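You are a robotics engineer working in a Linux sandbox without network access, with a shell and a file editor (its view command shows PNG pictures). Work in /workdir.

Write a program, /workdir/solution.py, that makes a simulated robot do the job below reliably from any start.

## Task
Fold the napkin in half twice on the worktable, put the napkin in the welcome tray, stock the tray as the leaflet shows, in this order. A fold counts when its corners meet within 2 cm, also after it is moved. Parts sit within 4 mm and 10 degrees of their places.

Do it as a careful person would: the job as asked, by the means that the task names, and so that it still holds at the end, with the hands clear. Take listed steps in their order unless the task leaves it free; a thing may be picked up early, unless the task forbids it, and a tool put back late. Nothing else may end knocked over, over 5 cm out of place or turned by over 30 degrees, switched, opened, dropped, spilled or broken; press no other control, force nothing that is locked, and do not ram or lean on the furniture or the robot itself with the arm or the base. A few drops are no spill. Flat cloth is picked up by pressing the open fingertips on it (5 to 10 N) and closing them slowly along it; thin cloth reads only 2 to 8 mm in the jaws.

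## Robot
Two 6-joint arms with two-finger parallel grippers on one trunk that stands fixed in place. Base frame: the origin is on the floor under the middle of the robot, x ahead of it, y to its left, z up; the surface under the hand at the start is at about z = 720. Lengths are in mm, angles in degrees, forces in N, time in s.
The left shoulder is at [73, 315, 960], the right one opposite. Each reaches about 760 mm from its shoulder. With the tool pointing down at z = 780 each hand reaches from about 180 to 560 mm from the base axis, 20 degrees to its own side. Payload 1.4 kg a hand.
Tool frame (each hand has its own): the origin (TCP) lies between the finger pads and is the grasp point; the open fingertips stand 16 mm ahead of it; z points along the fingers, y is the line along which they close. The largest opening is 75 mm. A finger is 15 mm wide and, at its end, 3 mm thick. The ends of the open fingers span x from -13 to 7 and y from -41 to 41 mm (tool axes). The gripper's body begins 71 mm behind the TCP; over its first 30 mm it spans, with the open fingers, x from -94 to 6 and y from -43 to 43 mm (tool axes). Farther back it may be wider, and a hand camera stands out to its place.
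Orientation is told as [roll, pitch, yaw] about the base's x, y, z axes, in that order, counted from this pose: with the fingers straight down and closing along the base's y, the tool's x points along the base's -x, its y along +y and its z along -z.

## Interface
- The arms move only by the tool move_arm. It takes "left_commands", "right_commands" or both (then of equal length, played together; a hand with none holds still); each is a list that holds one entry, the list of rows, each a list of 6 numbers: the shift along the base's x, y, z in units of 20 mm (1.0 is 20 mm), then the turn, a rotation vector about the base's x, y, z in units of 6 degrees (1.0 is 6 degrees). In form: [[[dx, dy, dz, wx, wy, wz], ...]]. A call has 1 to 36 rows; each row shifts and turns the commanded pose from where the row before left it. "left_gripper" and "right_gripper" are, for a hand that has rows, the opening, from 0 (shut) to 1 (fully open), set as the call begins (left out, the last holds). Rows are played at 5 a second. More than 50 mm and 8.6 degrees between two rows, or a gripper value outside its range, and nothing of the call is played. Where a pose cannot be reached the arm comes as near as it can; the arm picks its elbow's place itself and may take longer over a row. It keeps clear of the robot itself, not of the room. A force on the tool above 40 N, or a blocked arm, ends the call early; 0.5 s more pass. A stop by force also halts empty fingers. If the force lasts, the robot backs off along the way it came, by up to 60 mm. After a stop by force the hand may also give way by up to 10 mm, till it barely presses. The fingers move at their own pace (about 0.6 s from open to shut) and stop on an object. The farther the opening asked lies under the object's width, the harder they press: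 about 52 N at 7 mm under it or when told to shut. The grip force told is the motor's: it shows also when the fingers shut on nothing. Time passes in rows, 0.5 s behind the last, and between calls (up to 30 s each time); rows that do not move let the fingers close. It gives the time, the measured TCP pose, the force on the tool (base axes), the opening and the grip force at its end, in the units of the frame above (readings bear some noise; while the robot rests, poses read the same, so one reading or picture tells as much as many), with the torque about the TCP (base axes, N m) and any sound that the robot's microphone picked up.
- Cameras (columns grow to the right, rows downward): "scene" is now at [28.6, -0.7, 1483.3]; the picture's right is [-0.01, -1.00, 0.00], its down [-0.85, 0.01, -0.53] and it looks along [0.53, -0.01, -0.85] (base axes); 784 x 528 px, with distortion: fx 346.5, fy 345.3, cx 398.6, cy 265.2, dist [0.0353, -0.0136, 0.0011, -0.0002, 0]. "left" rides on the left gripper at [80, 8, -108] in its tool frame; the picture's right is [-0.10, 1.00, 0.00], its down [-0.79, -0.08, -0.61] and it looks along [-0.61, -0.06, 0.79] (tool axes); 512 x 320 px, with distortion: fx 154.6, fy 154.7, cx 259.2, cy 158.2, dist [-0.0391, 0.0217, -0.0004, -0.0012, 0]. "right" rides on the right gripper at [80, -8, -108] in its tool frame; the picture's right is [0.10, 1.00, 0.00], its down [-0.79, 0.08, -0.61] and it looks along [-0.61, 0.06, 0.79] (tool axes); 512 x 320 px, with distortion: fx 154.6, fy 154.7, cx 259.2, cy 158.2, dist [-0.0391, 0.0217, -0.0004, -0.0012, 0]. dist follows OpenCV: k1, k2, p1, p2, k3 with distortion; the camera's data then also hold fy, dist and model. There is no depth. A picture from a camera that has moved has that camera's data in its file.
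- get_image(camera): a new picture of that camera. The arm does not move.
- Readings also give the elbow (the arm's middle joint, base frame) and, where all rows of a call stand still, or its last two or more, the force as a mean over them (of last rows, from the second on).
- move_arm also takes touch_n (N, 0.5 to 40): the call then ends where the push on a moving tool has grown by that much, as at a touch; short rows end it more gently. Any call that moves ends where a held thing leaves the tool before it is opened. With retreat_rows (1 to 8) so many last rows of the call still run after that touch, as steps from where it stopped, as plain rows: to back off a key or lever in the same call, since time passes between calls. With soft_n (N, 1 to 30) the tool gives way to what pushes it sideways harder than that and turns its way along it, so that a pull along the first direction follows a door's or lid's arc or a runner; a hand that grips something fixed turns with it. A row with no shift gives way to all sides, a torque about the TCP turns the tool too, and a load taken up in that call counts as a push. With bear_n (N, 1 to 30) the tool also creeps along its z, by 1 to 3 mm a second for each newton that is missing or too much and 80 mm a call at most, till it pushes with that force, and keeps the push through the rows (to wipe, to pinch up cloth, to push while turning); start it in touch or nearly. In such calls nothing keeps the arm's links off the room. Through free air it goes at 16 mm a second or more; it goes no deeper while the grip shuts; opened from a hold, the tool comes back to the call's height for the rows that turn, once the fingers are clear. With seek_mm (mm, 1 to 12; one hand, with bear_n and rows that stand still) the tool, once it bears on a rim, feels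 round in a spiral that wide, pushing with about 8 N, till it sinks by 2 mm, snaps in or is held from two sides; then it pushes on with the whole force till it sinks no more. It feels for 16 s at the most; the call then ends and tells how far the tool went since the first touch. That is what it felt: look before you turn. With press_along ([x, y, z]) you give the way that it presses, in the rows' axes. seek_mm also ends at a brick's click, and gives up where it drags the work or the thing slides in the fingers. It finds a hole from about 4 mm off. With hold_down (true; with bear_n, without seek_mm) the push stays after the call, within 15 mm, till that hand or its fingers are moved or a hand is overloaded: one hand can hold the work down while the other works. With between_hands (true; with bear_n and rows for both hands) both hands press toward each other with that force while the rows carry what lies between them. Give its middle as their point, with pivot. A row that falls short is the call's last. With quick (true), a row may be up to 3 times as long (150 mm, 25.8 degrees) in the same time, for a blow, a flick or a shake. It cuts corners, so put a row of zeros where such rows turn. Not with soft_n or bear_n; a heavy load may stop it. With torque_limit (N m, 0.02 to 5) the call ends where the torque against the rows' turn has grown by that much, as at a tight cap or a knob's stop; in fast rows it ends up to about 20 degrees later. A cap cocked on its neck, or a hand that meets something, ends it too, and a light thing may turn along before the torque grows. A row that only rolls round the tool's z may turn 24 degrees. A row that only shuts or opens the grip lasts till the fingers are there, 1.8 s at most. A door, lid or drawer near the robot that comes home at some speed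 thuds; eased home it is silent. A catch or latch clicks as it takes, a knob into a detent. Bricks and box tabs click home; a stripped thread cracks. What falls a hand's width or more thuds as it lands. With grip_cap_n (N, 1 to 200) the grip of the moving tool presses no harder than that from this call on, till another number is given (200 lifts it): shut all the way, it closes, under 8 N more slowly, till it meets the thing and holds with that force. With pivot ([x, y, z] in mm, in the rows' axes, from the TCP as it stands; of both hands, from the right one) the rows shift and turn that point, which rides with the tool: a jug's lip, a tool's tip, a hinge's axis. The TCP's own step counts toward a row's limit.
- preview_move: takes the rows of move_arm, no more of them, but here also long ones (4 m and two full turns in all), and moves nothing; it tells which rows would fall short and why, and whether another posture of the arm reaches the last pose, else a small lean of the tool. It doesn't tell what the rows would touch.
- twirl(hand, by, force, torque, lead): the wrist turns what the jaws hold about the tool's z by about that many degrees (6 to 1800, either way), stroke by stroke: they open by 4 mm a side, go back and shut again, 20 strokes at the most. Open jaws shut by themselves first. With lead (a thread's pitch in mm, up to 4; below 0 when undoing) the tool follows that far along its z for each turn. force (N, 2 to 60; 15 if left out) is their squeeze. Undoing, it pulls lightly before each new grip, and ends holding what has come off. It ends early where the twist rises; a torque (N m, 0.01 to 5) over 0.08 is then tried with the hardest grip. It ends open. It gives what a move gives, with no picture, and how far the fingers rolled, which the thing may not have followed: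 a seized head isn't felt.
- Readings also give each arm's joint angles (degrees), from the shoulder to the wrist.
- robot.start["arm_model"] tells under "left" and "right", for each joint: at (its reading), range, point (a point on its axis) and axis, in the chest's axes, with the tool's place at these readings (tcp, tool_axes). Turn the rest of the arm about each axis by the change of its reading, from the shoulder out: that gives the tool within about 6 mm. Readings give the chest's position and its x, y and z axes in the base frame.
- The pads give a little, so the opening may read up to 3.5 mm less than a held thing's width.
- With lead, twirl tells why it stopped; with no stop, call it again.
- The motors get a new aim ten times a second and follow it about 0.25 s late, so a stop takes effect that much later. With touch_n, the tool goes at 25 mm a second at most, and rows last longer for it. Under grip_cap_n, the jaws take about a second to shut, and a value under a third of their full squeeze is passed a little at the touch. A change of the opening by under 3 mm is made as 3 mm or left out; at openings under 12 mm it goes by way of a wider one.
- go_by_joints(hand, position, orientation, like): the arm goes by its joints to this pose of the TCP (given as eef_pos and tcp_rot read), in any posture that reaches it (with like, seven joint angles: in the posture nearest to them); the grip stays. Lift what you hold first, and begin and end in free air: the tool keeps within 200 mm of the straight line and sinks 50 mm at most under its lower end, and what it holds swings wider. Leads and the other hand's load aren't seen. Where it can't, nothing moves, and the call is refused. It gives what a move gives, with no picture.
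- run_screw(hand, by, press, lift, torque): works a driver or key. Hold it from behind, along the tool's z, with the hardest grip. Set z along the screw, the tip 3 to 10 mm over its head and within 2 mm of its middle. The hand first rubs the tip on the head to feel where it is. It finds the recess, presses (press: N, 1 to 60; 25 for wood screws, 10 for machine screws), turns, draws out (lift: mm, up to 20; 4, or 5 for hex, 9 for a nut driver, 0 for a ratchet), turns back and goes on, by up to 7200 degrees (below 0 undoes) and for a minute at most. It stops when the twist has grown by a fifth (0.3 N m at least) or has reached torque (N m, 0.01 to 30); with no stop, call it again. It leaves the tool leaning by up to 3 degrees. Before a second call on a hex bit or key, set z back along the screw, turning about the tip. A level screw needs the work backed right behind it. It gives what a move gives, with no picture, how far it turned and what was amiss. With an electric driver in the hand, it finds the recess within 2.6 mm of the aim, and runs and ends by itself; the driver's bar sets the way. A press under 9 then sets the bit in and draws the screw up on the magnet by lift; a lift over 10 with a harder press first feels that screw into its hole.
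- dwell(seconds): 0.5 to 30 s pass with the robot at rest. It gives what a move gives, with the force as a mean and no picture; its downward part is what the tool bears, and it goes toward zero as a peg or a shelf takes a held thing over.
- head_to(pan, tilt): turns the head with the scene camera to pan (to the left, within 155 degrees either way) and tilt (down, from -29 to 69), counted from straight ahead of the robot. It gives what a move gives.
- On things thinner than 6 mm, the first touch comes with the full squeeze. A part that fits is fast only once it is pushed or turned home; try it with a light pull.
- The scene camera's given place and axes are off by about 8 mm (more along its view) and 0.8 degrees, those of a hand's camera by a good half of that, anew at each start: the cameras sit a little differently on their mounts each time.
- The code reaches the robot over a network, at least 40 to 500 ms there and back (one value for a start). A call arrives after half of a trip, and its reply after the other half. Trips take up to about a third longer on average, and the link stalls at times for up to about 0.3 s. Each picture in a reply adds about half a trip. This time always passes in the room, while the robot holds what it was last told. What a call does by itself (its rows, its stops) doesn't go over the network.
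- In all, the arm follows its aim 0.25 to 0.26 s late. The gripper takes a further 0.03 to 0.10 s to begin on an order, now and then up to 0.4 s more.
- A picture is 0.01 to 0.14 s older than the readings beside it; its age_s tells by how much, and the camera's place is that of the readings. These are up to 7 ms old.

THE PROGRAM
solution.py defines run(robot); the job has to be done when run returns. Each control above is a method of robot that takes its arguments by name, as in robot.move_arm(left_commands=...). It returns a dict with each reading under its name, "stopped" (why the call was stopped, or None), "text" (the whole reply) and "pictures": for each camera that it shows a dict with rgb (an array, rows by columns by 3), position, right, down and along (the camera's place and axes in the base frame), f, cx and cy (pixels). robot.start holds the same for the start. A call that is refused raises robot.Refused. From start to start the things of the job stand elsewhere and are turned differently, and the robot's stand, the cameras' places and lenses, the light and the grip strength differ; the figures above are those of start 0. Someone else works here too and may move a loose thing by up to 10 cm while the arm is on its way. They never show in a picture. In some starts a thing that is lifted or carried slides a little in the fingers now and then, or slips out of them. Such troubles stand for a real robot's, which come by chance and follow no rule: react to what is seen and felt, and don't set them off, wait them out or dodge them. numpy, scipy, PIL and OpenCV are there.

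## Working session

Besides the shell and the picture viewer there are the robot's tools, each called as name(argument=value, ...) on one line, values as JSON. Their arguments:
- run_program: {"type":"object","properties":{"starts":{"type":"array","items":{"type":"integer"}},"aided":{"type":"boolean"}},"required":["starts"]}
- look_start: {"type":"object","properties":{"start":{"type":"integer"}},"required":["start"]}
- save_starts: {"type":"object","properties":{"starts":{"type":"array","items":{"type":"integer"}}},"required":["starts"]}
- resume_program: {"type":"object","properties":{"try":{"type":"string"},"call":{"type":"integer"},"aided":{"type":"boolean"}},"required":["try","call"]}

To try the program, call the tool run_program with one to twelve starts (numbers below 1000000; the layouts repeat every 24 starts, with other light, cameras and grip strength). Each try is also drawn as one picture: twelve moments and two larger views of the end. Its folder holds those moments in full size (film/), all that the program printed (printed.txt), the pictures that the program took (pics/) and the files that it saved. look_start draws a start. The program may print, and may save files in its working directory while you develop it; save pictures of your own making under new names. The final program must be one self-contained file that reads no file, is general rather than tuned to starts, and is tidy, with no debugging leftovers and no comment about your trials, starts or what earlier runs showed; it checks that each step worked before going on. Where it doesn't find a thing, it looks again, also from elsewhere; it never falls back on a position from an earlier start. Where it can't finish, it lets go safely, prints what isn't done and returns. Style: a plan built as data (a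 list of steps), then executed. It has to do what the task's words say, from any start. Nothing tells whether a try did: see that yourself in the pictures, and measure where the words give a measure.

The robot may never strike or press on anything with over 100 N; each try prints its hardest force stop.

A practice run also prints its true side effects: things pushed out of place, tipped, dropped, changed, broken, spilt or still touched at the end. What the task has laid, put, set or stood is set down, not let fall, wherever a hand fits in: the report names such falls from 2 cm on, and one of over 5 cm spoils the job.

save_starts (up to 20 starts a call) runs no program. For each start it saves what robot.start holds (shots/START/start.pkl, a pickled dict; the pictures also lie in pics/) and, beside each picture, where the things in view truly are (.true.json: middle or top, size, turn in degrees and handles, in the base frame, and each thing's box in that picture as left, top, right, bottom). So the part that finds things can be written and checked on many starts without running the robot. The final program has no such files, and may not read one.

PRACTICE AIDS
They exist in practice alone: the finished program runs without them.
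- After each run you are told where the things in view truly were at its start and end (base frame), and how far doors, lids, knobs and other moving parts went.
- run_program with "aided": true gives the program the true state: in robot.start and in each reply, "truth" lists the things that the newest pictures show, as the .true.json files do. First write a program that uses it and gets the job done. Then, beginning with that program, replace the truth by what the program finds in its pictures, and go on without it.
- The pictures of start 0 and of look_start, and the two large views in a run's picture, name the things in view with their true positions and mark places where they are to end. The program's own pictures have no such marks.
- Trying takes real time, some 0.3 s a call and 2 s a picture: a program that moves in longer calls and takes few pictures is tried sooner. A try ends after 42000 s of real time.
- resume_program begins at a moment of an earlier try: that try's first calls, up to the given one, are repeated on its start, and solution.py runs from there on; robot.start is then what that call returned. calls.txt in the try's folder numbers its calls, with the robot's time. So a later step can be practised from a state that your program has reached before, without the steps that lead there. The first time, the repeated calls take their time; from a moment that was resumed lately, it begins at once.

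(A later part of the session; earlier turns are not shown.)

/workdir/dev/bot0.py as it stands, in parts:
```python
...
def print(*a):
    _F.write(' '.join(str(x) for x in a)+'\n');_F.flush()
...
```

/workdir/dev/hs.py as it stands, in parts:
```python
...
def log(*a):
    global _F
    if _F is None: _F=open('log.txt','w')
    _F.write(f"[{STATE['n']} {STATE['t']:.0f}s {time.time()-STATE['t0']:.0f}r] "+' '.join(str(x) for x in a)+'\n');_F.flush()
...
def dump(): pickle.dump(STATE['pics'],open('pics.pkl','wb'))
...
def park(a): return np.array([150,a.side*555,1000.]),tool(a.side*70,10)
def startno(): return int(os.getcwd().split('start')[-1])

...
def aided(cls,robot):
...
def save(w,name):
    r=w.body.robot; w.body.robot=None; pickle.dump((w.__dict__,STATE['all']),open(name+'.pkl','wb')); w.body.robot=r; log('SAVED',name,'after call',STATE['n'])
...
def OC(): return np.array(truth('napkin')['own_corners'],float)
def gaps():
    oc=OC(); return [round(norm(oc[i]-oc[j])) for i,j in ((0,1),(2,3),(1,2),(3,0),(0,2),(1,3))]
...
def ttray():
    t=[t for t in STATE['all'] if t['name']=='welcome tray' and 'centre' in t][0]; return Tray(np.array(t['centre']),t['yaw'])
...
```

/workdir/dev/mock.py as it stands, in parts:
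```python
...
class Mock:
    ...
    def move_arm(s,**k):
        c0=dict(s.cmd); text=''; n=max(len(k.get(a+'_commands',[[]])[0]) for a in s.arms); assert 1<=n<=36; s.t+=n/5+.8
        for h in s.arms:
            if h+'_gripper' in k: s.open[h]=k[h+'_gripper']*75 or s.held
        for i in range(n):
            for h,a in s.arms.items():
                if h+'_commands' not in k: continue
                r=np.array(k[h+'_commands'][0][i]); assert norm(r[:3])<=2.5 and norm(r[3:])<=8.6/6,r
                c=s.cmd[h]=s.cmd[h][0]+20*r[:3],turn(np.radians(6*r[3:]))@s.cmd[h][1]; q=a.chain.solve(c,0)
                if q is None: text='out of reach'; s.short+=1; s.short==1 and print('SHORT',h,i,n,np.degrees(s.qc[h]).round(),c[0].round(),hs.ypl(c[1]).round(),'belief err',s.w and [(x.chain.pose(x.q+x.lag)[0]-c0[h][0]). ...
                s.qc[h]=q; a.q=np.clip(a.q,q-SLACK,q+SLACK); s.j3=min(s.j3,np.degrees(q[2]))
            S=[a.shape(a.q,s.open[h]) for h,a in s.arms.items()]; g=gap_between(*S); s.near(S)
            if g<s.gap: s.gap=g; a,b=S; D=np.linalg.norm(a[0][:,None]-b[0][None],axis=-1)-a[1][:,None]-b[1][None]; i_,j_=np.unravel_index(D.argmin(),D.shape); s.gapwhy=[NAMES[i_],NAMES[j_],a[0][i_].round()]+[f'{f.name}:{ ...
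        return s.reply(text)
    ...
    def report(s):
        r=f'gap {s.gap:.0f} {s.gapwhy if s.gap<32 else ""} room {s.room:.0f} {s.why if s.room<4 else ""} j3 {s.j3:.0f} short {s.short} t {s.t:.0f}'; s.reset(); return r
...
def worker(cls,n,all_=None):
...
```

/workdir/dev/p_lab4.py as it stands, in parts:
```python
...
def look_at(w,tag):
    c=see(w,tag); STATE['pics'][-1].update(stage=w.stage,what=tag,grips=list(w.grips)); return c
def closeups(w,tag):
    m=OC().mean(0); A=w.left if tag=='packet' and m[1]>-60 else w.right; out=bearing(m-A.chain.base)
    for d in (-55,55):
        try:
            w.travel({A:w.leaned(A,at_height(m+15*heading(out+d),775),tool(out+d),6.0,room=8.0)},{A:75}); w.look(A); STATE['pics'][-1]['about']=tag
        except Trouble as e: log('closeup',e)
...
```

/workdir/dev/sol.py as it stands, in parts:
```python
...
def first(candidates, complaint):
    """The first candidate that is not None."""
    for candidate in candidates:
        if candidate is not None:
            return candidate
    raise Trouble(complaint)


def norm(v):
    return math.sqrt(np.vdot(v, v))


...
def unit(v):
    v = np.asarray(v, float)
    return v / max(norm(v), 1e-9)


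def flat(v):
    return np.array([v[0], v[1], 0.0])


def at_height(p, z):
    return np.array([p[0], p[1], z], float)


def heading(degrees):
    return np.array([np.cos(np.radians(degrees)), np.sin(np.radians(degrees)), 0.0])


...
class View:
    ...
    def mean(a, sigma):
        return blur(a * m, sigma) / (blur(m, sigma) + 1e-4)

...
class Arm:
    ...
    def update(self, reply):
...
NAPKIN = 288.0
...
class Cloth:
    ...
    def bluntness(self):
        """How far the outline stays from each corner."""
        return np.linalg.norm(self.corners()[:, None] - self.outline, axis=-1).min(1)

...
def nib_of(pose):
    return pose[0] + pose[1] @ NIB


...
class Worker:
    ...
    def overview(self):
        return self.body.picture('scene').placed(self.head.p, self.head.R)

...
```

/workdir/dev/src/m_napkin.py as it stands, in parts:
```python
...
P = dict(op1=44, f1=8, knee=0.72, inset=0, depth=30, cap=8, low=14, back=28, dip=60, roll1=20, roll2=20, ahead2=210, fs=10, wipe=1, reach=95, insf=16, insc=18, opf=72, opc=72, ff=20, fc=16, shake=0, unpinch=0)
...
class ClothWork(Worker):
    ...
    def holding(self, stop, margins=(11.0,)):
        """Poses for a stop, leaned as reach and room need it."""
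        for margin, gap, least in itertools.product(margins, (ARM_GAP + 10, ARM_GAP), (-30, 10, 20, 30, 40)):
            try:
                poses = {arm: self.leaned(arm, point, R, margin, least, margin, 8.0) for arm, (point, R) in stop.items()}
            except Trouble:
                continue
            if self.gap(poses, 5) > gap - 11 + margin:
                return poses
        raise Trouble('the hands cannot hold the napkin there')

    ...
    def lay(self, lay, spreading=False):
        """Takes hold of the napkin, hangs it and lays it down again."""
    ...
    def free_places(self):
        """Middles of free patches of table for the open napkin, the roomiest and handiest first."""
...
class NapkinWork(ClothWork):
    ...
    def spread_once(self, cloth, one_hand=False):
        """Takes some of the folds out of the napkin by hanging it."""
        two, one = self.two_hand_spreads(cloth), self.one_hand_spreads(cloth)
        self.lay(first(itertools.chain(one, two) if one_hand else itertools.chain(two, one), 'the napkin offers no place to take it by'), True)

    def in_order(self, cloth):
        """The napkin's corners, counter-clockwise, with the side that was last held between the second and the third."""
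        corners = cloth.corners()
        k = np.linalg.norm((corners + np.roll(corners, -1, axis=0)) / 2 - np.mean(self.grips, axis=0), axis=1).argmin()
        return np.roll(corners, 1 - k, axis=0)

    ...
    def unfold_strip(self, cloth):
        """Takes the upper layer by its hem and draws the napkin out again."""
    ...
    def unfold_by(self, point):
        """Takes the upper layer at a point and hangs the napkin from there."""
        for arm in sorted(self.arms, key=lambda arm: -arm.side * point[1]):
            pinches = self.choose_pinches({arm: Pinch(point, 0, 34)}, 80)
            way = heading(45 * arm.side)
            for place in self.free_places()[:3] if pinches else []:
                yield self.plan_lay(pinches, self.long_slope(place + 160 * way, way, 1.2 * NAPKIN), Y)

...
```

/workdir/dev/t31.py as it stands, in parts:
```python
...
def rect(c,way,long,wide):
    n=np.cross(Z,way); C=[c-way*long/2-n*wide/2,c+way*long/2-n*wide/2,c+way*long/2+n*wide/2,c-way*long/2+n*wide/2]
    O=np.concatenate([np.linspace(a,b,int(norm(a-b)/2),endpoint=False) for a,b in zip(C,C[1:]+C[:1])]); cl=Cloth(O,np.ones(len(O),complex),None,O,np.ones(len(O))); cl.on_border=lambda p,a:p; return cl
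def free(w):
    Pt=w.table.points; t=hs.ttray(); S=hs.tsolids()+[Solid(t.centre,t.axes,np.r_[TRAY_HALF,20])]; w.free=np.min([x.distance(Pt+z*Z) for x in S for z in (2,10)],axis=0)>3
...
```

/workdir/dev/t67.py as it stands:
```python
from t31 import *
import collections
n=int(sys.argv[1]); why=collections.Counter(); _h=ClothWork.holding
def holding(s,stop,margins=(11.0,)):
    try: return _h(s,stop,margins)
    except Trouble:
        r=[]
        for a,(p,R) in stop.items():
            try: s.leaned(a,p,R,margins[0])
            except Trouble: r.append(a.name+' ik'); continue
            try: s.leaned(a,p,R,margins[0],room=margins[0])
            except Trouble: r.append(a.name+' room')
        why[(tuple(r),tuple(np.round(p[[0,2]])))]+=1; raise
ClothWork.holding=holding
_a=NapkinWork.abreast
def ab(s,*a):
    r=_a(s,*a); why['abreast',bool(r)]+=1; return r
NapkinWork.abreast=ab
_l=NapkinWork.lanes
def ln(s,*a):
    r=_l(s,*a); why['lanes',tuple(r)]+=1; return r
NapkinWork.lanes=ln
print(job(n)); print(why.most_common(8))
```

```bash
cd /workdir/dev; sed -i "s/least, margin, 8.0) for arm/least, margin, 4.0) for arm/" src/m_napkin.py; python build.py; for n in 14 16; do P="dict(roll2=40,ahead2=185)" python t67.py $n 2>&1 | sed 's/np.float64//g' | cut -c1-500; done
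cat > p_lab6.py <<'EOF'
import sys; sys.path.insert(0,'/workdir/dev')
from hs import *
from p_lab4 import look_at,closeups,from_tray
import random
def hk(w):
    def hook(tag,a=None):
        if tag=='plan':
            STATE['pics'][-1].update(poses=[p.pose for p in a.values()],P=dict(P),pinches=list(a.values())); log('PLAN',w.stage,P['shake'],P['unpinch'],[(p.point.round(),round(p.yaw),p.lean,p.opening) for p in a.values()]); STATE['P']=a; return
        if tag=='note': log('NOTE',a); return
        if tag=='ends': STATE['pics'][-1]['ends']=a; return
        if tag in('pressed','lifted'): log('  ',tag,*[f'{x.name[0]} open {x.opening} sq {x.squeeze} off {nib_of(x.pose)-p.point} F {x.force}' for x,p in STATE['P'].items()])
        if tag=='before' or tag=='hang' and (w.stage in(1,2) or P['shake']): w.overview(); STATE['pics'][-1].update(tag='hang',stage=w.stage); log(tag.upper(),w.stage,gaps(),OC()[:,2]-720)
    sol.HOOK=hook
def late(): return time.time()-STATE['t0']>LIMIT
def ready(w,c):
    a,b,cc,d=w.in_order(c)
    return c.area>.9*NAPKIN**2 and abs(norm(a-d)-NAPKIN)<12 and min(norm(b-a),norm(cc-d))>NAPKIN-24 and abs(unit(b-a+cc-d)[0])>.85 and c.bluntness().max()<20
def attempt(w,f,*a):
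    try: f(*a); return True
    except Trouble as e: log('TROUBLE',e,[x.opening for x in w.arms],[l.split('in ')[-1] for l in traceback.format_exc().split('\n') if 'File' in l][-4:])
def cycle(w,rng):
    log('CYCLE'); best=0; stale=0; skip=False; w.stage=0
    while not late():
        c=look_at(w,'spread'); dump()
        if len(w.grips)==2 and ready(w,c) and not skip:
            w.stage=1; P['shake']=0; ok=attempt(w,w.fold_once,c); w.stage=0
            if ok: break
            skip=True; continue
        skip=False; stale=0 if c.area>best+2500 or c.area>.7*NAPKIN**2 else stale+1; best=max(best,c.area); one=stale==3
        if one: best=0
        P.update(shake=rng.choice([0,1,1,2]),unpinch=rng.choice([0,1,1])); attempt(w,w.spread_once,c,one)
        if STATE['n']>900: return True
    else: return True
    P['shake']=0; c=look_at(w,'fold1'); g=sorted(gaps())
    if g[1]>24:
        if late(): return True
        attempt(w,lambda:w.lay(first(w.unfold_strip(c),'no unfold'))); return
    if not attempt(w,w.swivel,c): return
    c=look_at(w,'swivel'); save(w,f'half{STATE["n"]}'); w.stage=2
    if not attempt(w,w.fold_again,c): return
    c=look_at(w,'fold2'); closeups(w,'packet'); save(w,f'quarter{STATE["n"]}')
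    if max(gaps())<30:
        w.stage=3; attempt(w,w.put_in_tray,c,ttray()); w.park(); w.overview(); STATE['pics'][-1].update(stage=3,what='tray')
        log('SEE tray',gaps(),((OC()-ttray().bed)@ttray().axes).round().tolist()); w.stage=0; closeups(w,'intray')
        if time.time()-STATE['t0']<LIMIT-900: attempt(w,from_tray,w)
        else: return True
    elif time.time()-STATE['t0']<LIMIT-700:
        w.stage=0; m=OC().mean(0); attempt(w,lambda:w.lay(first(w.unfold_by(at_height(m+42*unit(flat(c.middle-m)),723)),'no unfold')))
    else: return True
LIMIT=2700
@guarded
def run(robot):
    w=aided(NapkinWork,robot); hk(w); n=startno(); rng=random.Random(n)
    P.update([dict(roll2=20,ahead2=210),dict(roll2=40,ahead2=185)][n//24%2])
    while not late() and not cycle(w,rng): dump()
EOF
cat > t68.py <<'EOF'
from t31 import *
w,m=worker(NapkinWork,int(sys.argv[1])); P.update(shake=1,unpinch=1); free(w); w.park(); c=w.free_places()[0]; cl=rect(c,heading(3),280,280); sol.HOOK=lambda *a:print(a[0],a[1] if a[0]=='note' else '')
w.grips=[c+140*X+s*110*Y for s in(1,-1)]; w.spread_once(cl); print(m.report())
EOF
sed -i 's/assert norm(r\[:3\])<=2.5 and/assert norm(r[:3])<=(7.5 if k.get("quick") else 2.5) and/' mock.py; python t68.py 0 | tr '\n' ' '; python t68.py 16 | tr '\n' ' '; cp p_lab6.py ../solution.py
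```

```text
14 near 210 c [378.  16.] | [(l -87 10) (r 93 10)] r35,20 dip60 [373.   0.] 1s  | sw 60 l0,30 [390. 140.] 13s  | [(l -119 25) (r 60 40)] r35,40 dip60 [323.  40.] 3s gap 23 [finger finger array([435. 123. 922.]) approach:1232 travel:1070 go_over:1083 follow:678] room -7 (right cam vs 6@[ 445. -313.  734.] nib [395. -31. 781.] in [fold_again lay let_go move]) j3 64 short 0  | (-12 1.0 20 -21) 0s
[(('abreast', True), 332), (('abreast', False), 15), ((('right room',), ((395.0), (726.0))), 8), ((('right room',), ((385.0), (726.0))), 8), (((), ((395.0), (726.0))), 4), (((), ((385.0), (726.0))), 4), (((), ((235.0), (764.0))), 2), (('lanes', (0, 20, 40, 60, 80, 100, -20, 120, -40, 140)), 1)]
16 near 210 c [378.   0.] | [(l -87 10) (r 92 10)] r35,20 dip60 [373.   0.] 1s  | sw -60 l30,0 [ 390. -140.] 14s  | [(l -59 40) (r 120 25)] r35,40 dip60 [323.   0.] 1s  | (-76 1.0 20 -74) 0s
[(('abreast', True), 374), (('abreast', False), 38), (((), ((235.0), (764.0))), 2), (('lanes', (0, -20, 20, -40, 40, -60, 60, -80, -100, -120, 80, -140, 100, -160)), 1), (('lanes', (0, -20, 20, -40, 40, -60, 60, -80, 80, -100, 100, -120, 120, -140, 140, -160, -180, -200, -220, 160)), 1)]
plan  pressed  shut  lifted  before  after  hang  down  gap 34  room 15  j3 37 short 0 t 51 plan  pressed  shut  lifted  before  after  hang  down  gap 26 ['fore', 'mot', array([411., -15., 945.]), 'lay:1344', 'pinch:1245', 'move:684', 'follow:678'] room 5  j3 41 short 0 t 57 
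```

run_program(starts=[624,626,628,632,634,640,649,651,653,657,662,665], aided=true)

```text
start 624: the program ran to its end; ended at 823 s after 329 calls; force stops 0; side effects: none; picture: runs/067_start624/film.png
truly, at the start (base frame, mm): napkin middle [457.0, 40.0, 742.0], its own corners [[462.0, 38.0, 720.0], [503.0, -40.0, 725.0], [401.0, 6.0, 721.0], [464.0, 132.0, 721.0]], 20% lying open; worktable top [660.0, -5.0, 720.0], turned -90.0 degrees; welcome tray top [536.0, -276.0, 726.0], turned 166.0 degrees; welcome tray middle [521.0, -337.0, 734.0], turned 166.0 degrees; schnapps flask middle [333.0, 363.0, 790.0], turned -149.0 degrees; cranberry jam jar middle [661.0, 262.0, 740.0], turned -86.0 degrees; apricot jam jar middle [267.0, 301.0, 740.0], turned 87.0 degrees; little honey jar middle [602.0, 360.0, 753.0], turned -122.0 degrees; pewter cup middle [539.0, 404.0, 751.0], turned 52.0 degrees; pewter cup middle [424.0, 365.0, 751.0], turned -92.0 degrees; souvenir cow bell middle [422.0, 285.0, 757.0], turned -92.0 degrees; wooden heart middle [410.0, 481.0, 730.0], turned 179.0 degrees; pantry board middle [463.0, 324.0, 724.0], turned -92.0 degrees
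truly, at the end (base frame, mm): napkin middle [419.0, 7.0, 725.0], its own corners [[327.0, -40.0, 721.0], [346.0, -57.0, 721.0], [371.0, -76.0, 725.0], [354.0, -63.0, 722.0]], 28% lying open; welcome tray top [536.0, -276.0, 726.0], turned 166.0 degrees; welcome tray middle [521.0, -337.0, 734.0], turned 166.0 degrees; schnapps flask middle [333.0, 363.0, 790.0], turned -149.0 degrees; cranberry jam jar middle [661.0, 262.0, 740.0], turned -86.0 degrees; little honey jar middle [602.0, 360.0, 753.0], turned -122.0 degrees; pewter cup middle [539.0, 404.0, 751.0], turned 52.0 degrees; pewter cup middle [424.0, 365.0, 751.0], turned -92.0 degrees; souvenir cow bell middle [422.0, 285.0, 757.0], turned -92.0 degrees; wooden heart middle [410.0, 481.0, 730.0], turned 179.0 degrees; pantry board middle [463.0, 324.0, 724.0], turned -92.0 degrees

start 626: the program ran to its end; ended at 762 s after 313 calls; force stops 0; side effects: none; picture: runs/067_start626/film.png
truly, at the start (base frame, mm): napkin middle [507.0, 90.0, 742.0], its own corners [[512.0, 88.0, 720.0], [553.0, 10.0, 725.0], [451.0, 56.0, 721.0], [514.0, 182.0, 721.0]], 20% lying open; worktable top [710.0, 45.0, 720.0], turned -90.0 degrees; welcome tray top [589.0, -256.0, 726.0], turned 158.0 degrees; welcome tray middle [565.0, -314.0, 734.0], turned 158.0 degrees; schnapps flask middle [622.0, 447.0, 790.0], turned -78.0 degrees; cranberry jam jar middle [638.0, 369.0, 753.0], turned -78.0 degrees; apricot jam jar middle [387.0, 305.0, 753.0], turned -1.0 degrees; little honey jar middle [565.0, 354.0, 753.0], turned -78.0 degrees; pewter cup middle [501.0, 464.0, 751.0], turned 85.0 degrees; pewter cup middle [429.0, 436.0, 751.0], turned -13.0 degrees; souvenir cow bell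 middle [446.0, 292.0, 757.0], turned 97.0 degrees; wooden heart middle [394.0, 359.0, 759.0], turned -172.0 degrees; pantry board middle [522.0, 386.0, 724.0], turned -78.0 degrees
truly, at the end (base frame, mm): napkin middle [483.0, -5.0, 724.0], its own corners [[419.0, 70.0, 721.0], [414.0, 53.0, 724.0], [399.0, 44.0, 726.0], [414.0, 66.0, 731.0]], 26% lying open; welcome tray top [589.0, -256.0, 726.0], turned 158.0 degrees; welcome tray middle [565.0, -314.0, 734.0], turned 158.0 degrees; schnapps flask middle [622.0, 447.0, 790.0], turned -78.0 degrees; cranberry jam jar middle [638.0, 369.0, 753.0], turned -78.0 degrees; apricot jam jar middle [387.0, 305.0, 753.0], turned -1.0 degrees; little honey jar middle [565.0, 354.0, 753.0], turned -78.0 degrees; pewter cup middle [501.0, 464.0, 751.0], turned 85.0 degrees; pewter cup middle [429.0, 436.0, 751.0], turned -13.0 degrees; souvenir cow bell middle [446.0, 292.0, 757.0], turned 97.0 degrees; wooden heart middle [394.0, 359.0, 759.0], turned -172.0 degrees; pantry board middle [522.0, 386.0, 724.0], turned -78.0 degrees; welcome tray leaflet middle [830.0, 137.0, 853.0], turned -84.0 degrees

start 628: the program ran to its end; ended at 737 s after 301 calls; force stops 1, the hardest at 43 N; side effects: none; picture: runs/067_start628/film.png
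truly, at the start (base frame, mm): napkin middle [507.0, -60.0, 742.0], its own corners [[512.0, -62.0, 720.0], [553.0, -140.0, 725.0], [451.0, -94.0, 721.0], [514.0, 32.0, 721.0]], 20% lying open; worktable top [710.0, -105.0, 720.0], turned -90.0 degrees; welcome tray top [546.0, -400.0, 726.0], turned 156.0 degrees; welcome tray middle [520.0, -457.0, 734.0], turned 156.0 degrees; schnapps flask middle [651.0, 252.0, 790.0], turned -50.0 degrees; cranberry jam jar middle [388.0, 215.0, 753.0], turned 89.0 degrees; apricot jam jar middle [316.0, 316.0, 740.0], turned -93.0 degrees; little honey jar middle [545.0, 190.0, 753.0], turned -90.0 degrees; pewter cup middle [560.0, 358.0, 736.0], turned -4.0 degrees; pewter cup middle [647.0, 361.0, 736.0], turned 178.0 degrees; souvenir cow bell middle [470.0, 190.0, 757.0], turned -90.0 degrees; wooden heart middle [434.0, 311.0, 759.0], turned -64.0 degrees; pantry board middle [510.0, 230.0, 724.0], turned -90.0 degrees
truly, at the end (base frame, mm): napkin middle [523.0, -38.0, 723.0], its own corners [[560.0, 85.0, 734.0], [562.0, -185.0, 735.0], [375.0, -164.0, 722.0], [423.0, 126.0, 722.0]], 72% lying open; worktable top [710.0, -105.0, 720.0], turned -90.0 degrees; welcome tray top [546.0, -400.0, 726.0], turned 156.0 degrees; welcome tray middle [520.0, -457.0, 734.0], turned 156.0 degrees; schnapps flask middle [651.0, 252.0, 790.0], turned -50.0 degrees; cranberry jam jar middle [388.0, 215.0, 753.0], turned 89.0 degrees; apricot jam jar middle [316.0, 316.0, 740.0], turned -93.0 degrees; little honey jar middle [545.0, 190.0, 753.0], turned -90.0 degrees; souvenir cow bell middle [470.0, 190.0, 757.0], turned -90.0 degrees; pantry board middle [510.0, 230.0, 724.0], turned -90.0 degrees; welcome tray leaflet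 middle [870.0, -46.0, 853.0], turned -108.0 degrees

start 632: the program ran to its end; ended at 784 s after 307 calls; force stops 0; side effects: none; picture: runs/067_start632/film.png
truly, at the start (base frame, mm): napkin middle [457.0, -110.0, 742.0], its own corners [[462.0, -112.0, 720.0], [503.0, -190.0, 725.0], [401.0, -144.0, 721.0], [464.0, -18.0, 721.0]], 20% lying open; worktable top [660.0, -155.0, 720.0], turned -90.0 degrees; welcome tray top [424.0, -521.0, 726.0], turned -109.0 degrees; welcome tray middle [484.0, -542.0, 734.0], turned -109.0 degrees; schnapps flask middle [545.0, 251.0, 790.0], turned -126.0 degrees; cranberry jam jar middle [601.0, 118.0, 753.0], turned 89.0 degrees; apricot jam jar middle [313.0, 124.0, 753.0], turned -146.0 degrees; little honey jar middle [595.0, 184.0, 753.0], turned -83.0 degrees; pewter cup middle [263.0, 209.0, 736.0], turned -89.0 degrees; pewter cup middle [462.0, 259.0, 751.0], turned -26.0 degrees; souvenir cow bell middle [420.0, 140.0, 757.0], turned -90.0 degrees; wooden heart middle [370.0, 313.0, 730.0], turned 179.0 degrees; pantry board middle [460.0, 180.0, 724.0], turned -90.0 degrees
truly, at the end (base frame, mm): napkin middle [446.0, -219.0, 723.0], its own corners [[370.0, -71.0, 723.0], [404.0, -69.0, 723.0], [377.0, -361.0, 721.0], [378.0, -359.0, 731.0]], 50% lying open; worktable top [660.0, -155.0, 720.0], turned -90.0 degrees; welcome tray top [424.0, -521.0, 726.0], turned -109.0 degrees; welcome tray middle [484.0, -542.0, 734.0], turned -109.0 degrees; schnapps flask middle [545.0, 251.0, 790.0], turned -127.0 degrees; cranberry jam jar middle [601.0, 118.0, 753.0], turned 89.0 degrees; apricot jam jar middle [313.0, 124.0, 753.0], turned -146.0 degrees; little honey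 jar middle [595.0, 184.0, 753.0], turned -83.0 degrees; pewter cup middle [263.0, 209.0, 736.0], turned -89.0 degrees; pewter cup middle [462.0, 259.0, 751.0], turned -26.0 degrees; souvenir cow bell middle [420.0, 140.0, 757.0], turned -90.0 degrees; wooden heart middle [370.0, 313.0, 730.0], turned 179.0 degrees

start 634: the program ran to its end; ended at 703 s after 280 calls; force stops 1, the hardest at 57 N; side effects: none; picture: runs/067_start634/film.png
truly, at the start (base frame, mm): napkin middle [507.0, -10.0, 742.0], its own corners [[512.0, -12.0, 720.0], [553.0, -90.0, 725.0], [451.0, -44.0, 721.0], [514.0, 82.0, 721.0]], 20% lying open; worktable top [710.0, -55.0, 720.0], turned -90.0 degrees; welcome tray top [593.0, -430.0, 726.0], turned 83.0 degrees; welcome tray middle [530.0, -422.0, 734.0], turned 83.0 degrees; schnapps flask middle [624.0, 436.0, 740.0], turned 179.0 degrees; cranberry jam jar middle [652.0, 237.0, 753.0], turned -150.0 degrees; apricot jam jar middle [380.0, 210.0, 753.0], turned -137.0 degrees; little honey jar middle [545.0, 240.0, 753.0], turned -90.0 degrees; pewter cup middle [712.0, 300.0, 736.0], turned -105.0 degrees; pewter cup middle [471.0, 343.0, 751.0], turned 57.0 degrees; souvenir cow bell middle [314.0, 311.0, 736.0], turned -90.0 degrees; wooden heart middle [353.0, 429.0, 730.0], turned -170.0 degrees; pantry board middle [510.0, 280.0, 724.0], turned -90.0 degrees
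truly, at the end (base frame, mm): napkin middle [440.0, -5.0, 729.0], its own corners [[364.0, 64.0, 724.0], [413.0, 28.0, 730.0], [345.0, 28.0, 726.0], [365.0, 66.0, 721.0]], 25% lying open; worktable top [710.0, -55.0, 720.0], turned -90.0 degrees; welcome tray top [592.0, -443.0, 726.0], turned 82.0 degrees; welcome tray middle [529.0, -434.0, 734.0], turned 82.0 degrees; schnapps flask middle [624.0, 436.0, 740.0], turned 179.0 degrees; apricot jam jar middle [380.0, 210.0, 753.0], turned -137.0 degrees; little honey jar middle [545.0, 240.0, 753.0], turned -90.0 degrees; pewter cup middle [471.0, 343.0, 751.0], turned 57.0 degrees; souvenir cow bell middle [314.0, 311.0, 736.0], turned -90.0 degrees; wooden heart middle [353.0, 429.0, 730.0], turned -170.0 degrees; pantry board middle [510.0, 280.0, 724.0], turned -90.0 degrees; welcome tray leaflet middle [798.0, -53.0, 853.0], turned -92.0 degrees

start 640: the program ran to its end; ended at 739 s after 308 calls; force stops 1, the hardest at 58 N; side effects: none; picture: runs/067_start640/film.png
truly, at the start (base frame, mm): napkin middle [407.0, 40.0, 742.0], its own corners [[412.0, 38.0, 720.0], [453.0, -40.0, 725.0], [351.0, 6.0, 721.0], [414.0, 132.0, 721.0]], 20% lying open; worktable top [610.0, -5.0, 720.0], turned -90.0 degrees; welcome tray top [545.0, -390.0, 726.0], turned 104.0 degrees; welcome tray middle [483.0, -405.0, 734.0], turned 104.0 degrees; schnapps flask middle [539.0, 496.0, 740.0], turned 2.0 degrees; cranberry jam jar middle [551.0, 266.0, 753.0], turned 166.0 degrees; apricot jam jar middle [261.0, 265.0, 753.0], turned -21.0 degrees; little honey jar middle [445.0, 290.0, 753.0], turned -90.0 degrees; pewter cup middle [278.0, 411.0, 751.0], turned 143.0 degrees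; pewter cup middle [370.0, 370.0, 751.0], turned -90.0 degrees; souvenir cow bell middle [370.0, 290.0, 757.0], turned -90.0 degrees; wooden heart middle [267.0, 329.0, 759.0], turned -140.0 degrees; pantry board middle [410.0, 330.0, 724.0], turned -90.0 degrees
truly, at the end (base frame, mm): napkin middle [437.0, 9.0, 725.0], its own corners [[317.0, 170.0, 721.0], [523.0, 131.0, 731.0], [510.0, -113.0, 732.0], [306.0, -127.0, 723.0]], 74% lying open; worktable top [610.0, -5.0, 720.0], turned -90.0 degrees; welcome tray top [545.0, -390.0, 726.0], turned 104.0 degrees; welcome tray middle [483.0, -405.0, 734.0], turned 104.0 degrees; cranberry jam jar middle [551.0, 266.0, 753.0], turned 166.0 degrees; apricot jam jar middle [261.0, 265.0, 753.0], turned -21.0 degrees; little honey jar middle [445.0, 290.0, 753.0], turned -90.0 degrees; pewter cup middle [278.0, 411.0, 751.0], turned 143.0 degrees; pewter cup middle [370.0, 370.0, 751.0], turned -90.0 degrees; souvenir cow bell middle [370.0, 290.0, 757.0], turned -90.0 degrees; wooden heart middle [267.0, 329.0, 759.0], turned -140.0 degrees; welcome tray leaflet middle [719.0, 55.0, 853.0], turned -87.0 degrees; pantry board middle [410.0, 330.0, 724.0], turned -90.0 degrees

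start 649: the program ran to its end; ended at 604 s after 238 calls; force stops 0; side effects: none; picture: runs/067_start649/film.png
truly, at the start (base frame, mm): napkin middle [457.0, -60.0, 742.0], its own corners [[462.0, -62.0, 720.0], [503.0, -140.0, 725.0], [401.0, -94.0, 721.0], [464.0, 32.0, 721.0]], 20% lying open; worktable top [660.0, -105.0, 720.0], turned -90.0 degrees; welcome tray top [431.0, -384.0, 726.0], turned -90.0 degrees; welcome tray middle [494.0, -384.0, 734.0], turned -90.0 degrees; schnapps flask middle [609.0, 392.0, 740.0], turned 180.0 degrees; cranberry jam jar middle [654.0, 196.0, 740.0], turned 95.0 degrees; apricot jam jar middle [322.0, 159.0, 753.0], turned 1.0 degrees; little honey jar middle [534.0, 312.0, 753.0], turned -153.0 degrees; pewter cup middle [360.0, 285.0, 751.0], turned 122.0 degrees; pewter cup middle [420.0, 270.0, 751.0], turned -90.0 degrees; souvenir cow bell middle [420.0, 190.0, 757.0], turned -90.0 degrees; wooden heart middle [369.0, 155.0, 759.0], turned 92.0 degrees; pantry board middle [460.0, 230.0, 724.0], turned -90.0 degrees
truly, at the end (base frame, mm): napkin middle [393.0, -105.0, 725.0], its own corners [[312.0, -61.0, 721.0], [317.0, -41.0, 725.0], [327.0, -35.0, 727.0], [334.0, -34.0, 721.0]], 25% lying open; welcome tray top [431.0, -384.0, 726.0], turned -90.0 degrees; welcome tray middle [494.0, -384.0, 734.0], turned -90.0 degrees; schnapps flask middle [609.0, 392.0, 740.0], turned 180.0 degrees; cranberry jam jar middle [654.0, 196.0, 740.0], turned 95.0 degrees; apricot jam jar middle [320.0, 175.0, 753.0], turned -6.0 degrees; little honey jar middle [534.0, 312.0, 753.0], turned -153.0 degrees; pewter cup middle [360.0, 285.0, 751.0], turned 122.0 degrees; pewter cup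 middle [420.0, 270.0, 751.0], turned -90.0 degrees; souvenir cow bell middle [420.0, 190.0, 757.0], turned -90.0 degrees; wooden heart middle [369.0, 155.0, 759.0], turned 92.0 degrees; pantry board middle [460.0, 230.0, 724.0], turned -90.0 degrees

start 651: the program ran to its end; ended at 827 s after 327 calls; force stops 0; side effects: none; picture: runs/067_start651/film.png
truly, at the start (base frame, mm): napkin middle [457.0, 40.0, 742.0], its own corners [[462.0, 38.0, 720.0], [503.0, -40.0, 725.0], [401.0, 6.0, 721.0], [464.0, 132.0, 721.0]], 20% lying open; worktable top [660.0, -5.0, 720.0], turned -90.0 degrees; welcome tray top [536.0, -342.0, 726.0], turned 124.0 degrees; welcome tray middle [484.0, -378.0, 734.0], turned 124.0 degrees; schnapps flask middle [494.0, 492.0, 740.0], turned -1.0 degrees; cranberry jam jar middle [652.0, 255.0, 740.0], turned 93.0 degrees; apricot jam jar middle [351.0, 200.0, 740.0], turned 1.0 degrees; little honey jar middle [495.0, 290.0, 753.0], turned -90.0 degrees; pewter cup middle [495.0, 370.0, 751.0], turned -90.0 degrees; pewter cup middle [367.0, 412.0, 751.0], turned 123.0 degrees; souvenir cow bell middle [420.0, 290.0, 757.0], turned -90.0 degrees; wooden heart middle [280.0, 363.0, 730.0], turned 129.0 degrees; pantry board middle [460.0, 330.0, 724.0], turned -90.0 degrees
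truly, at the end (base frame, mm): napkin middle [451.0, -3.0, 722.0], its own corners [[588.0, 152.0, 721.0], [296.0, 131.0, 727.0], [321.0, -162.0, 721.0], [602.0, -127.0, 738.0]], 97% lying open; worktable top [660.0, -5.0, 720.0], turned -90.0 degrees; welcome tray top [536.0, -343.0, 726.0], turned 124.0 degrees; welcome tray middle [484.0, -378.0, 734.0], turned 124.0 degrees; schnapps flask middle [494.0, 492.0, 740.0], turned -1.0 degrees; cranberry jam jar middle [652.0, 255.0, 740.0], turned 93.0 degrees; apricot jam jar middle [351.0, 200.0, 740.0], turned 1.0 degrees; little honey jar middle [495.0, 290.0, 753.0], turned -90.0 degrees; pewter cup middle [495.0, 370.0, 751.0], turned -90.0 degrees; pewter cup middle [367.0, 412.0, 751.0], turned 123.0 degrees; souvenir cow bell middle [420.0, 290.0, 757.0], turned -90.0 degrees; wooden heart middle [280.0, 363.0, 730.0], turned 129.0 degrees; welcome tray leaflet middle [783.0, 50.0, 853.0], turned -88.0 degrees; pantry board middle [460.0, 330.0, 724.0], turned -90.0 degrees

start 653: the program ran to its end; ended at 652 s after 258 calls; force stops 0; side effects: none; picture: runs/067_start653/film.png
truly, at the start (base frame, mm): napkin middle [457.0, 40.0, 742.0], its own corners [[462.0, 38.0, 720.0], [503.0, -40.0, 725.0], [401.0, 6.0, 721.0], [464.0, 132.0, 721.0]], 20% lying open; worktable top [660.0, -5.0, 720.0], turned -90.0 degrees; welcome tray top [485.0, -279.0, 726.0], turned 180.0 degrees; welcome tray middle [485.0, -342.0, 734.0], turned 180.0 degrees; schnapps flask middle [541.0, 495.0, 740.0], turned 1.0 degrees; cranberry jam jar middle [592.0, 264.0, 753.0], turned -176.0 degrees; apricot jam jar middle [258.0, 251.0, 739.0], turned 107.0 degrees; little honey jar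 middle [644.0, 383.0, 740.0], turned -89.0 degrees; pewter cup middle [487.0, 371.0, 751.0], turned -88.0 degrees; pewter cup middle [398.0, 463.0, 736.0], turned -8.0 degrees; souvenir cow bell middle [415.0, 288.0, 757.0], turned -88.0 degrees; wooden heart middle [311.0, 468.0, 730.0], turned 8.0 degrees; pantry board middle [454.0, 329.0, 724.0], turned -88.0 degrees
truly, at the end (base frame, mm): napkin middle [492.0, -283.0, 730.0], its own corners [[427.0, -225.0, 727.0], [419.0, -203.0, 732.0], [398.0, -228.0, 727.0], [430.0, -224.0, 727.0]], 29% lying open; worktable top [660.0, -5.0, 720.0], turned -90.0 degrees; welcome tray top [485.0, -279.0, 726.0], turned 180.0 degrees; welcome tray middle [485.0, -342.0, 734.0], turned 180.0 degrees; schnapps flask middle [541.0, 495.0, 740.0], turned 1.0 degrees; cranberry jam jar middle [592.0, 264.0, 753.0], turned -176.0 degrees; apricot jam jar middle [258.0, 251.0, 739.0], turned 107.0 degrees; little honey jar middle [644.0, 383.0, 740.0], turned -89.0 degrees; pewter cup middle [487.0, 371.0, 751.0], turned -88.0 degrees; pewter cup middle [398.0, 463.0, 736.0], turned -8.0 degrees; souvenir cow bell middle [415.0, 288.0, 757.0], turned -88.0 degrees; wooden heart middle [311.0, 468.0, 730.0], turned 8.0 degrees; welcome tray leaflet middle [721.0, -66.0, 853.0], turned -89.0 degrees

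start 657: the program ran to its end; ended at 761 s after 319 calls; force stops 0; side effects: none; picture: runs/067_start657/film.png
truly, at the start (base frame, mm): napkin middle [507.0, -110.0, 742.0], its own corners [[512.0, -112.0, 720.0], [553.0, -190.0, 725.0], [451.0, -144.0, 721.0], [514.0, -18.0, 721.0]], 20% lying open; worktable top [710.0, -155.0, 720.0], turned -90.0 degrees; welcome tray top [520.0, -568.0, 726.0], turned -16.0 degrees; welcome tray middle [537.0, -507.0, 734.0], turned -16.0 degrees; schnapps flask middle [644.0, 270.0, 790.0], turned 3.0 degrees; cranberry jam jar middle [699.0, 158.0, 740.0], turned 92.0 degrees; apricot jam jar middle [399.0, 180.0, 753.0], turned -168.0 degrees; little honey jar middle [541.0, 152.0, 753.0], turned -90.0 degrees; pewter cup middle [548.0, 261.0, 751.0], turned -29.0 degrees; pewter cup middle [380.0, 58.0, 736.0], turned 178.0 degrees; souvenir cow bell middle [466.0, 153.0, 757.0], turned -90.0 degrees; wooden heart middle [369.0, 243.0, 759.0], turned 150.0 degrees; pantry board middle [507.0, 193.0, 724.0], turned -90.0 degrees
truly, at the end (base frame, mm): napkin middle [490.0, -138.0, 722.0], its own corners [[334.0, -3.0, 730.0], [362.0, -294.0, 725.0], [643.0, -268.0, 730.0], [625.0, 13.0, 727.0]], 94% lying open; worktable top [710.0, -155.0, 720.0], turned -90.0 degrees; welcome tray top [520.0, -568.0, 726.0], turned -16.0 degrees; welcome tray middle [537.0, -507.0, 734.0], turned -16.0 degrees; schnapps flask middle [644.0, 270.0, 790.0], turned 3.0 degrees; cranberry jam jar middle [699.0, 158.0, 740.0], turned 92.0 degrees; apricot jam jar middle [399.0, 180.0, 753.0], turned -168.0 degrees; little honey jar middle [541.0, 152.0, 753.0], turned -90.0 degrees; pewter cup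 middle [373.0, 58.0, 736.0], turned 164.0 degrees; souvenir cow bell middle [466.0, 153.0, 757.0], turned -90.0 degrees; wooden heart middle [369.0, 243.0, 759.0], turned 150.0 degrees; pantry board middle [507.0, 193.0, 724.0], turned -90.0 degrees; welcome tray leaflet middle [876.0, -94.0, 853.0], turned -108.0 degrees

start 662: the program ran to its end; ended at 644 s after 244 calls; force stops 1, the hardest at 54 N; side effects: none; picture: runs/067_start662/film.png
truly, at the start (base frame, mm): napkin middle [407.0, 90.0, 742.0], its own corners [[412.0, 88.0, 720.0], [453.0, 10.0, 725.0], [351.0, 56.0, 721.0], [414.0, 182.0, 721.0]], 20% lying open; worktable top [610.0, 45.0, 720.0], turned -90.0 degrees; welcome tray top [616.0, -349.0, 726.0], turned 78.0 degrees; welcome tray middle [554.0, -336.0, 734.0], turned 78.0 degrees; schnapps flask middle [561.0, 532.0, 740.0], turned -4.0 degrees; cranberry jam jar middle [539.0, 293.0, 753.0], turned -7.0 degrees; apricot jam jar middle [273.0, 306.0, 753.0], turned 5.0 degrees; little honey jar middle [439.0, 336.0, 753.0], turned -92.0 degrees; pewter cup middle [518.0, 502.0, 736.0], turned 0.0 degrees; pewter cup middle [367.0, 419.0, 751.0], turned -92.0 degrees; souvenir cow bell middle [265.0, 375.0, 757.0], turned -2.0 degrees; wooden heart middle [297.0, 422.0, 759.0], turned -92.0 degrees; pantry board middle [405.0, 378.0, 724.0], turned -92.0 degrees
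truly, at the end (base frame, mm): napkin middle [457.0, -29.0, 726.0], its own corners [[300.0, 78.0, 721.0], [415.0, -171.0, 740.0], [477.0, -159.0, 721.0], [517.0, 76.0, 745.0]], 63% lying open; worktable top [610.0, 45.0, 720.0], turned -90.0 degrees; welcome tray top [616.0, -349.0, 726.0], turned 78.0 degrees; welcome tray middle [554.0, -336.0, 734.0], turned 78.0 degrees; schnapps flask middle [561.0, 532.0, 740.0], turned -4.0 degrees; apricot jam jar middle [273.0, 306.0, 753.0], turned 5.0 degrees; little honey jar middle [439.0, 336.0, 753.0], turned -92.0 degrees; pewter cup middle [518.0, 502.0, 736.0], turned 0.0 degrees; pewter cup middle [367.0, 419.0, 751.0], turned -92.0 degrees; wooden heart middle [297.0, 422.0, 759.0], turned -92.0 degrees; welcome tray leaflet middle [758.0, 45.0, 853.0], turned -84.0 degrees; pantry board middle [405.0, 378.0, 724.0], turned -92.0 degrees

start 665: the program ran to its end; ended at 828 s after 334 calls; force stops 0; side effects: none; picture: runs/067_start665/film.png
truly, at the start (base frame, mm): napkin middle [457.0, 90.0, 742.0], its own corners [[462.0, 88.0, 720.0], [503.0, 10.0, 725.0], [401.0, 56.0, 721.0], [464.0, 182.0, 721.0]], 20% lying open; worktable top [660.0, 45.0, 720.0], turned -90.0 degrees; welcome tray top [471.0, -310.0, 726.0], turned -2.0 degrees; welcome tray middle [474.0, -247.0, 734.0], turned -2.0 degrees; schnapps flask middle [688.0, 488.0, 740.0], turned 134.0 degrees; cranberry jam jar middle [660.0, 306.0, 740.0], turned -88.0 degrees; apricot jam jar middle [304.0, 279.0, 749.0], turned 84.0 degrees; little honey jar middle [495.0, 340.0, 753.0], turned -90.0 degrees; pewter cup middle [325.0, 385.0, 751.0], turned -87.0 degrees; pewter cup middle [471.0, 451.0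, 751.0], turned -35.0 degrees; souvenir cow bell middle [353.0, 446.0, 757.0], turned -103.0 degrees; wooden heart middle [647.0, 407.0, 730.0], turned -75.0 degrees; pantry board middle [460.0, 380.0, 724.0], turned -90.0 degrees
truly, at the end (base frame, mm): napkin middle [481.0, 170.0, 726.0], its own corners [[343.0, 79.0, 728.0], [339.0, 239.0, 722.0], [454.0, 214.0, 721.0], [549.0, 44.0, 723.0]], 54% lying open; worktable top [660.0, 45.0, 720.0], turned -90.0 degrees; welcome tray middle [474.0, -248.0, 734.0], turned -2.0 degrees; cranberry jam jar middle [660.0, 306.0, 740.0], turned -88.0 degrees; apricot jam jar middle [305.0, 279.0, 749.0], turned 86.0 degrees; little honey jar middle [495.0, 340.0, 753.0], turned -90.0 degrees; pewter cup middle [325.0, 385.0, 751.0], turned -87.0 degrees; pewter cup middle [471.0, 451.0, 751.0], turned -35.0 degrees; souvenir cow bell middle [353.0, 446.0, 757.0], turned -103.0 degrees; wooden heart middle [647.0, 407.0, 730.0], turned -75.0 degrees; pantry board middle [460.0, 380.0, 724.0], turned -90.0 degrees; welcome tray leaflet middle [801.0, 18.0, 853.0], turned -84.0 degrees
```

```bash
cd /workdir/dev; cat > t69.py <<'EOF'
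import sys,re,glob
for r in sorted(glob.glob(f'/workdir/runs/{sys.argv[1]}_*')):
    o=r.split('start')[-1]+':'
    for l in open(r+'/log.txt'):
        if 'SEE' in l:
            m=re.search(r'SEE (\w+) area ([\d.]+).* true ([\d.]+) (\[.*?\])',l)
            if not m: o+=' TRAY'+str(max(eval(re.search(r'tray (\[.*?\])',l).group(1)))); continue
            g=sorted(eval(m.group(4))); k=m.group(1)
            o+=' '+m.group(3)[1:] if k=='spread' else f' F1[{g[0]},{g[1]}]' if k=='fold1' else f' SW[{g[0]},{g[1]}]' if k=='swivel' else f' F2[{g[-1]}]'
        elif 'PLAN 0' in l:
            m=re.search(r'PLAN 0 (\d) (\d)',l); o+=f' <{l.count("array")}{"-sS"[int(m.group(1))]}{"-u"[int(m.group(2))]}>'
        elif 'TROUBLE' in l: o+=' T'
        elif 'no shake' in l: o+='!'
    print(o[:900])
EOF
python t69.py 067; grep -h "TROUBLE\|stopped\| ! " ../runs/067*/log.txt | cut -d']' -f2- | cut -c1-200 | sort | uniq -c | sort -rn | head -40
```

```text
624: .2 <2s-> .51 <2s-> .92 F1[3,5] <2--> SW[4,5] F2[29] TRAY25 <1--> .36 <2su> .6 <2su> .84 <2su> .91 T .91 <2-u> .95 F1[4,14] <2-u> SW[4,10] F2[57]
626: .2 <2s-> .61 <2s-> .92 F1[6,18] <2--> SW[6,16] F2[73] <1--> .37 <2su> .34 <2su> T .32 <2S-> .5 <2-u> .86 <2S-> .91 F1[10,21] <2--> SW[12,19] F2[33]
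628: .2 <2S-> .53 <2-u> .87 <2s-> .93 <2Su> T .93 <2Su> T .93 F1[12,13] <2-u> SW[11,15] T .26 <2S-> .26 <2Su> T .2 <2su> .44 <2su> .67 <2S->
632: .2 <2s-> .63 <2--> .86 <2su> .9 <2--> T .9 F1[43,53] <2--> .96 F1[2,14] <2--> SW[3,14] T .5 <2su> .49 <2Su> .53 <2Su> .78 <2s-> .9 F1[10,34]
634: .2 <2s-> .79 <2-u> .89 F1[5,16] <2-u> SW[4,16] F2[25] TRAY31 <1-u> .3 <2Su> .54 <2su> .9 F1[7,11] <2-u> SW[7,11] F2[68]
640: .2 <2-u> .61 <2S-> .87 <2-u> .84 <2su> .79 <2su> .82 <2Su> .81 <2Su> .82 <2S-> .73 <2su> .76 <2s-> .75 <2-u> .71 <2s->
649: .2 <2s-> T .2 <2su> .67 <2-u> .89 <2s-> .95 T .95 <2su> .91 <2S-> .94 T .94 <2su> .96 F1[2,17] <2-u> SW[2,17] F2[35]
651: .2 <2-u> T .21 <2su> .6 <2--> .97 F1[4,4] <2--> SW[2,6] F2[25] TRAY22 <1--> .45 <2s-> T .44 <2su> .72 <2su> .9 <2-u> .93 F1[12,37] <2-u> .89 <2-->
653: .2 <2Su> .63 <2su> .91 F1[24,37] <2-u> T .3 <2su> .42 <2Su> .61 <2Su> .93 F1[7,9] <2-u> SW[7,9] F2[26] TRAY33
657: .2 <2su> .72 <2su> .73 <2su> .91 F1[11,12] <2-u> SW[10,10] F2[29] TRAY25 <1-u> T .25 <1-u> .35 <2Su> .36 <2S-> .61 <2--> T .58 <2s-> .56 <2-u>
662: .2 <2--> .61 <2su> T .59 <2su> .57 <2Su> .54 <1-u> .31 <2Su> .53 <2Su> .54 <2-u> .62 <2Su> .53 <2s->
665: .2 <2su> .73 <2Su> .86 <2su> .87 <2s-> .87 <2Su> .95 <2s-> .94 T .94 <2s-> .95 F1[7,10] <2--> SW[5,8] T .51 <2su> .51 <2Su> .49 <2su>
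      3     ! right hand out of reach, approached as far as the arm can: row 1 (row 1: the arm can't take that pose from this posture; short by 0.0 mm and 4.0 degrees)
      3     ! left hand out of reach, approached as far as the arm can: row 1 (row 1: the arm can't take that pose from this posture; short by 0.0 mm and 4.0 degrees)
      2  TROUBLE there is no room to fold the napkin again [19.8, 19.8] ['attempt', 'fold_again', 'first']
      2  TROUBLE the napkin is not in the fingers [30.0, 29.8] ['spread_once', 'lay', 'pinch', 'check_held']
      2     stopped stopped in row 31 (left hand): the arm was blocked (arm near the other arm); the commanded pose is now the measured one
      2     ! right hand out of reach, approached as far as the arm can: row 1 (row 1: the arm can't take that pose from this posture; short by 0.0 mm and 5.0 degrees)
      2     ! left hand out of reach, approached as far as the arm can: row 1 (row 1: the arm can't take that pose from this posture; short by 0.0 mm and 7.0 degrees)
      2     ! left hand out of reach, approached as far as the arm can: row 1 (row 1: the arm can't take that pose from this posture; short by 0.0 mm and 3.0 degrees)
      1  TROUBLE there is no room to fold the napkin [49.8, 49.5] ['attempt', 'fold_once', 'first']
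      1  TROUBLE there is no room to fold the napkin [30.5, 30.2] ['attempt', 'fold_once', 'first']
      1  TROUBLE there is no room to fold the napkin [30.4, 29.4] ['attempt', 'fold_once', 'first']
      1  TROUBLE there is no room to fold the napkin [29.8, 29.5] ['attempt', 'fold_once', 'first']
      1  TROUBLE the napkin is not in the fingers [30.3, 30.0] ['attempt', '<lambda>', 'lay', 'check_held']
      1  TROUBLE the napkin is not in the fingers [30.2, 30.2] ['spread_once', 'lay', 'pinch', 'check_held']
      1  TROUBLE the napkin is not in the fingers [30.0, 30.4] ['spread_once', 'lay', 'pinch', 'check_held']
      1  TROUBLE the napkin is not in the fingers [30.0, 30.3] ['spread_once', 'lay', 'pinch', 'check_held']
      1  TROUBLE the napkin is not in the fingers [30.0, 30.1] ['spread_once', 'lay', 'pinch', 'check_held']
      1  TROUBLE the napkin is not in the fingers [30.0, 29.5] ['spread_once', 'lay', 'pinch', 'check_held']
      1  TROUBLE stopped in row 7 (left hand): the arm was blocked (arm near the other arm); the commanded pose is now the measured one [49.8, 50.2] ['approach', 'travel', 'go_over', 'follow']
      1  TROUBLE stopped in row 5 (right hand): the held thing left the tool; the commanded pose is now the measured one [30.4, 30.0] ['lay', 'pinch', 'move', 'follow']
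      1  TROUBLE stopped in row 4 (right hand): the held thing left the tool; the commanded pose is now the measured one [30.2, 30.0] ['shake', 'carry', 'move', 'follow']
      1  TROUBLE stopped in row 21 (left hand): the force on the tool passed its limit at 43 N (the readings are from after the stop); the commanded pose is now the measured one [29.5, 30.0] ['lay', 'carry', 
      1  TROUBLE a hand fell short of its way [50.0, 50.5] ['lay', 'let_go', 'move', 'follow']
      1     stopped stopped in row 7 (left hand): the arm was blocked (arm near the other arm); the commanded pose is now the measured one
      1     stopped stopped in row 5 (right hand): the held thing left the tool; the commanded pose is now the measured one
      1     stopped stopped in row 4 (right hand): the held thing left the tool; the commanded pose is now the measured one
      1     stopped stopped in row 21 (left hand): the force on the tool passed its limit at 43 N (the readings are from after the stop); the commanded pose is now the measured one
      1     stopped stopped in row 1 (right hand): the force on the tool passed its limit at 58 N (the readings are from after the stop); the commanded pose is now the measured one
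      1     stopped stopped in row 1 (right hand): the force on the tool passed its limit at 54 N (the readings are from after the stop); the commanded pose is now the measured one
      1     stopped stopped in row 1 (left hand): the force on the tool passed its limit at 57 N (the readings are from after the stop); the commanded pose is now the measured one
      1     ! stopped in row 5 (right hand): the held thing left the tool; the commanded pose is now the measured one
      1     ! stopped in row 4 (right hand): the held thing left the tool; the commanded pose is now the measured one
      1     ! right hand out of reach, approached as far as the arm can: row 7 (row 7: the arm would meet the other arm; short by 14.0 mm and 1.0 degrees)
      1     ! right hand out of reach, approached as far as the arm can: row 31 (row 31: joint 4 at its end (1 is at the shoulder); short by 9.0 mm and 1.0 degrees)
      1     ! right hand out of reach, approached as far as the arm can: row 30 (row 30: the arm would meet the other arm; short by 16.0 mm and 2.0 degrees)
      1     ! right hand out of reach, approached as far as the arm can: row 30 (row 30: the arm would meet the other arm; short by 13.0 mm and 2.0 degrees)
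      1     ! right hand out of reach, approached as far as the arm can: row 3 (row 3: joint 4 at its end (1 is at the shoulder); short by 24.0 mm and 0.0 degrees)
      1     ! right hand out of reach, approached as far as the arm can: row 3 (row 3: joint 4 at its end (1 is at the shoulder); short by 13.0 mm and 0.0 degrees)
      1     ! right hand out of reach, approached as far as the arm can: row 3 (row 3: joint 4 at its end (1 is at the shoulder); short by 12.0 mm and 0.0 degrees)
      1     ! right hand out of reach, approached as far as the arm can: row 3 (row 3: joint 4 at its end (1 is at the shoulder); short by 10.0 mm and 0.0 degrees)
```

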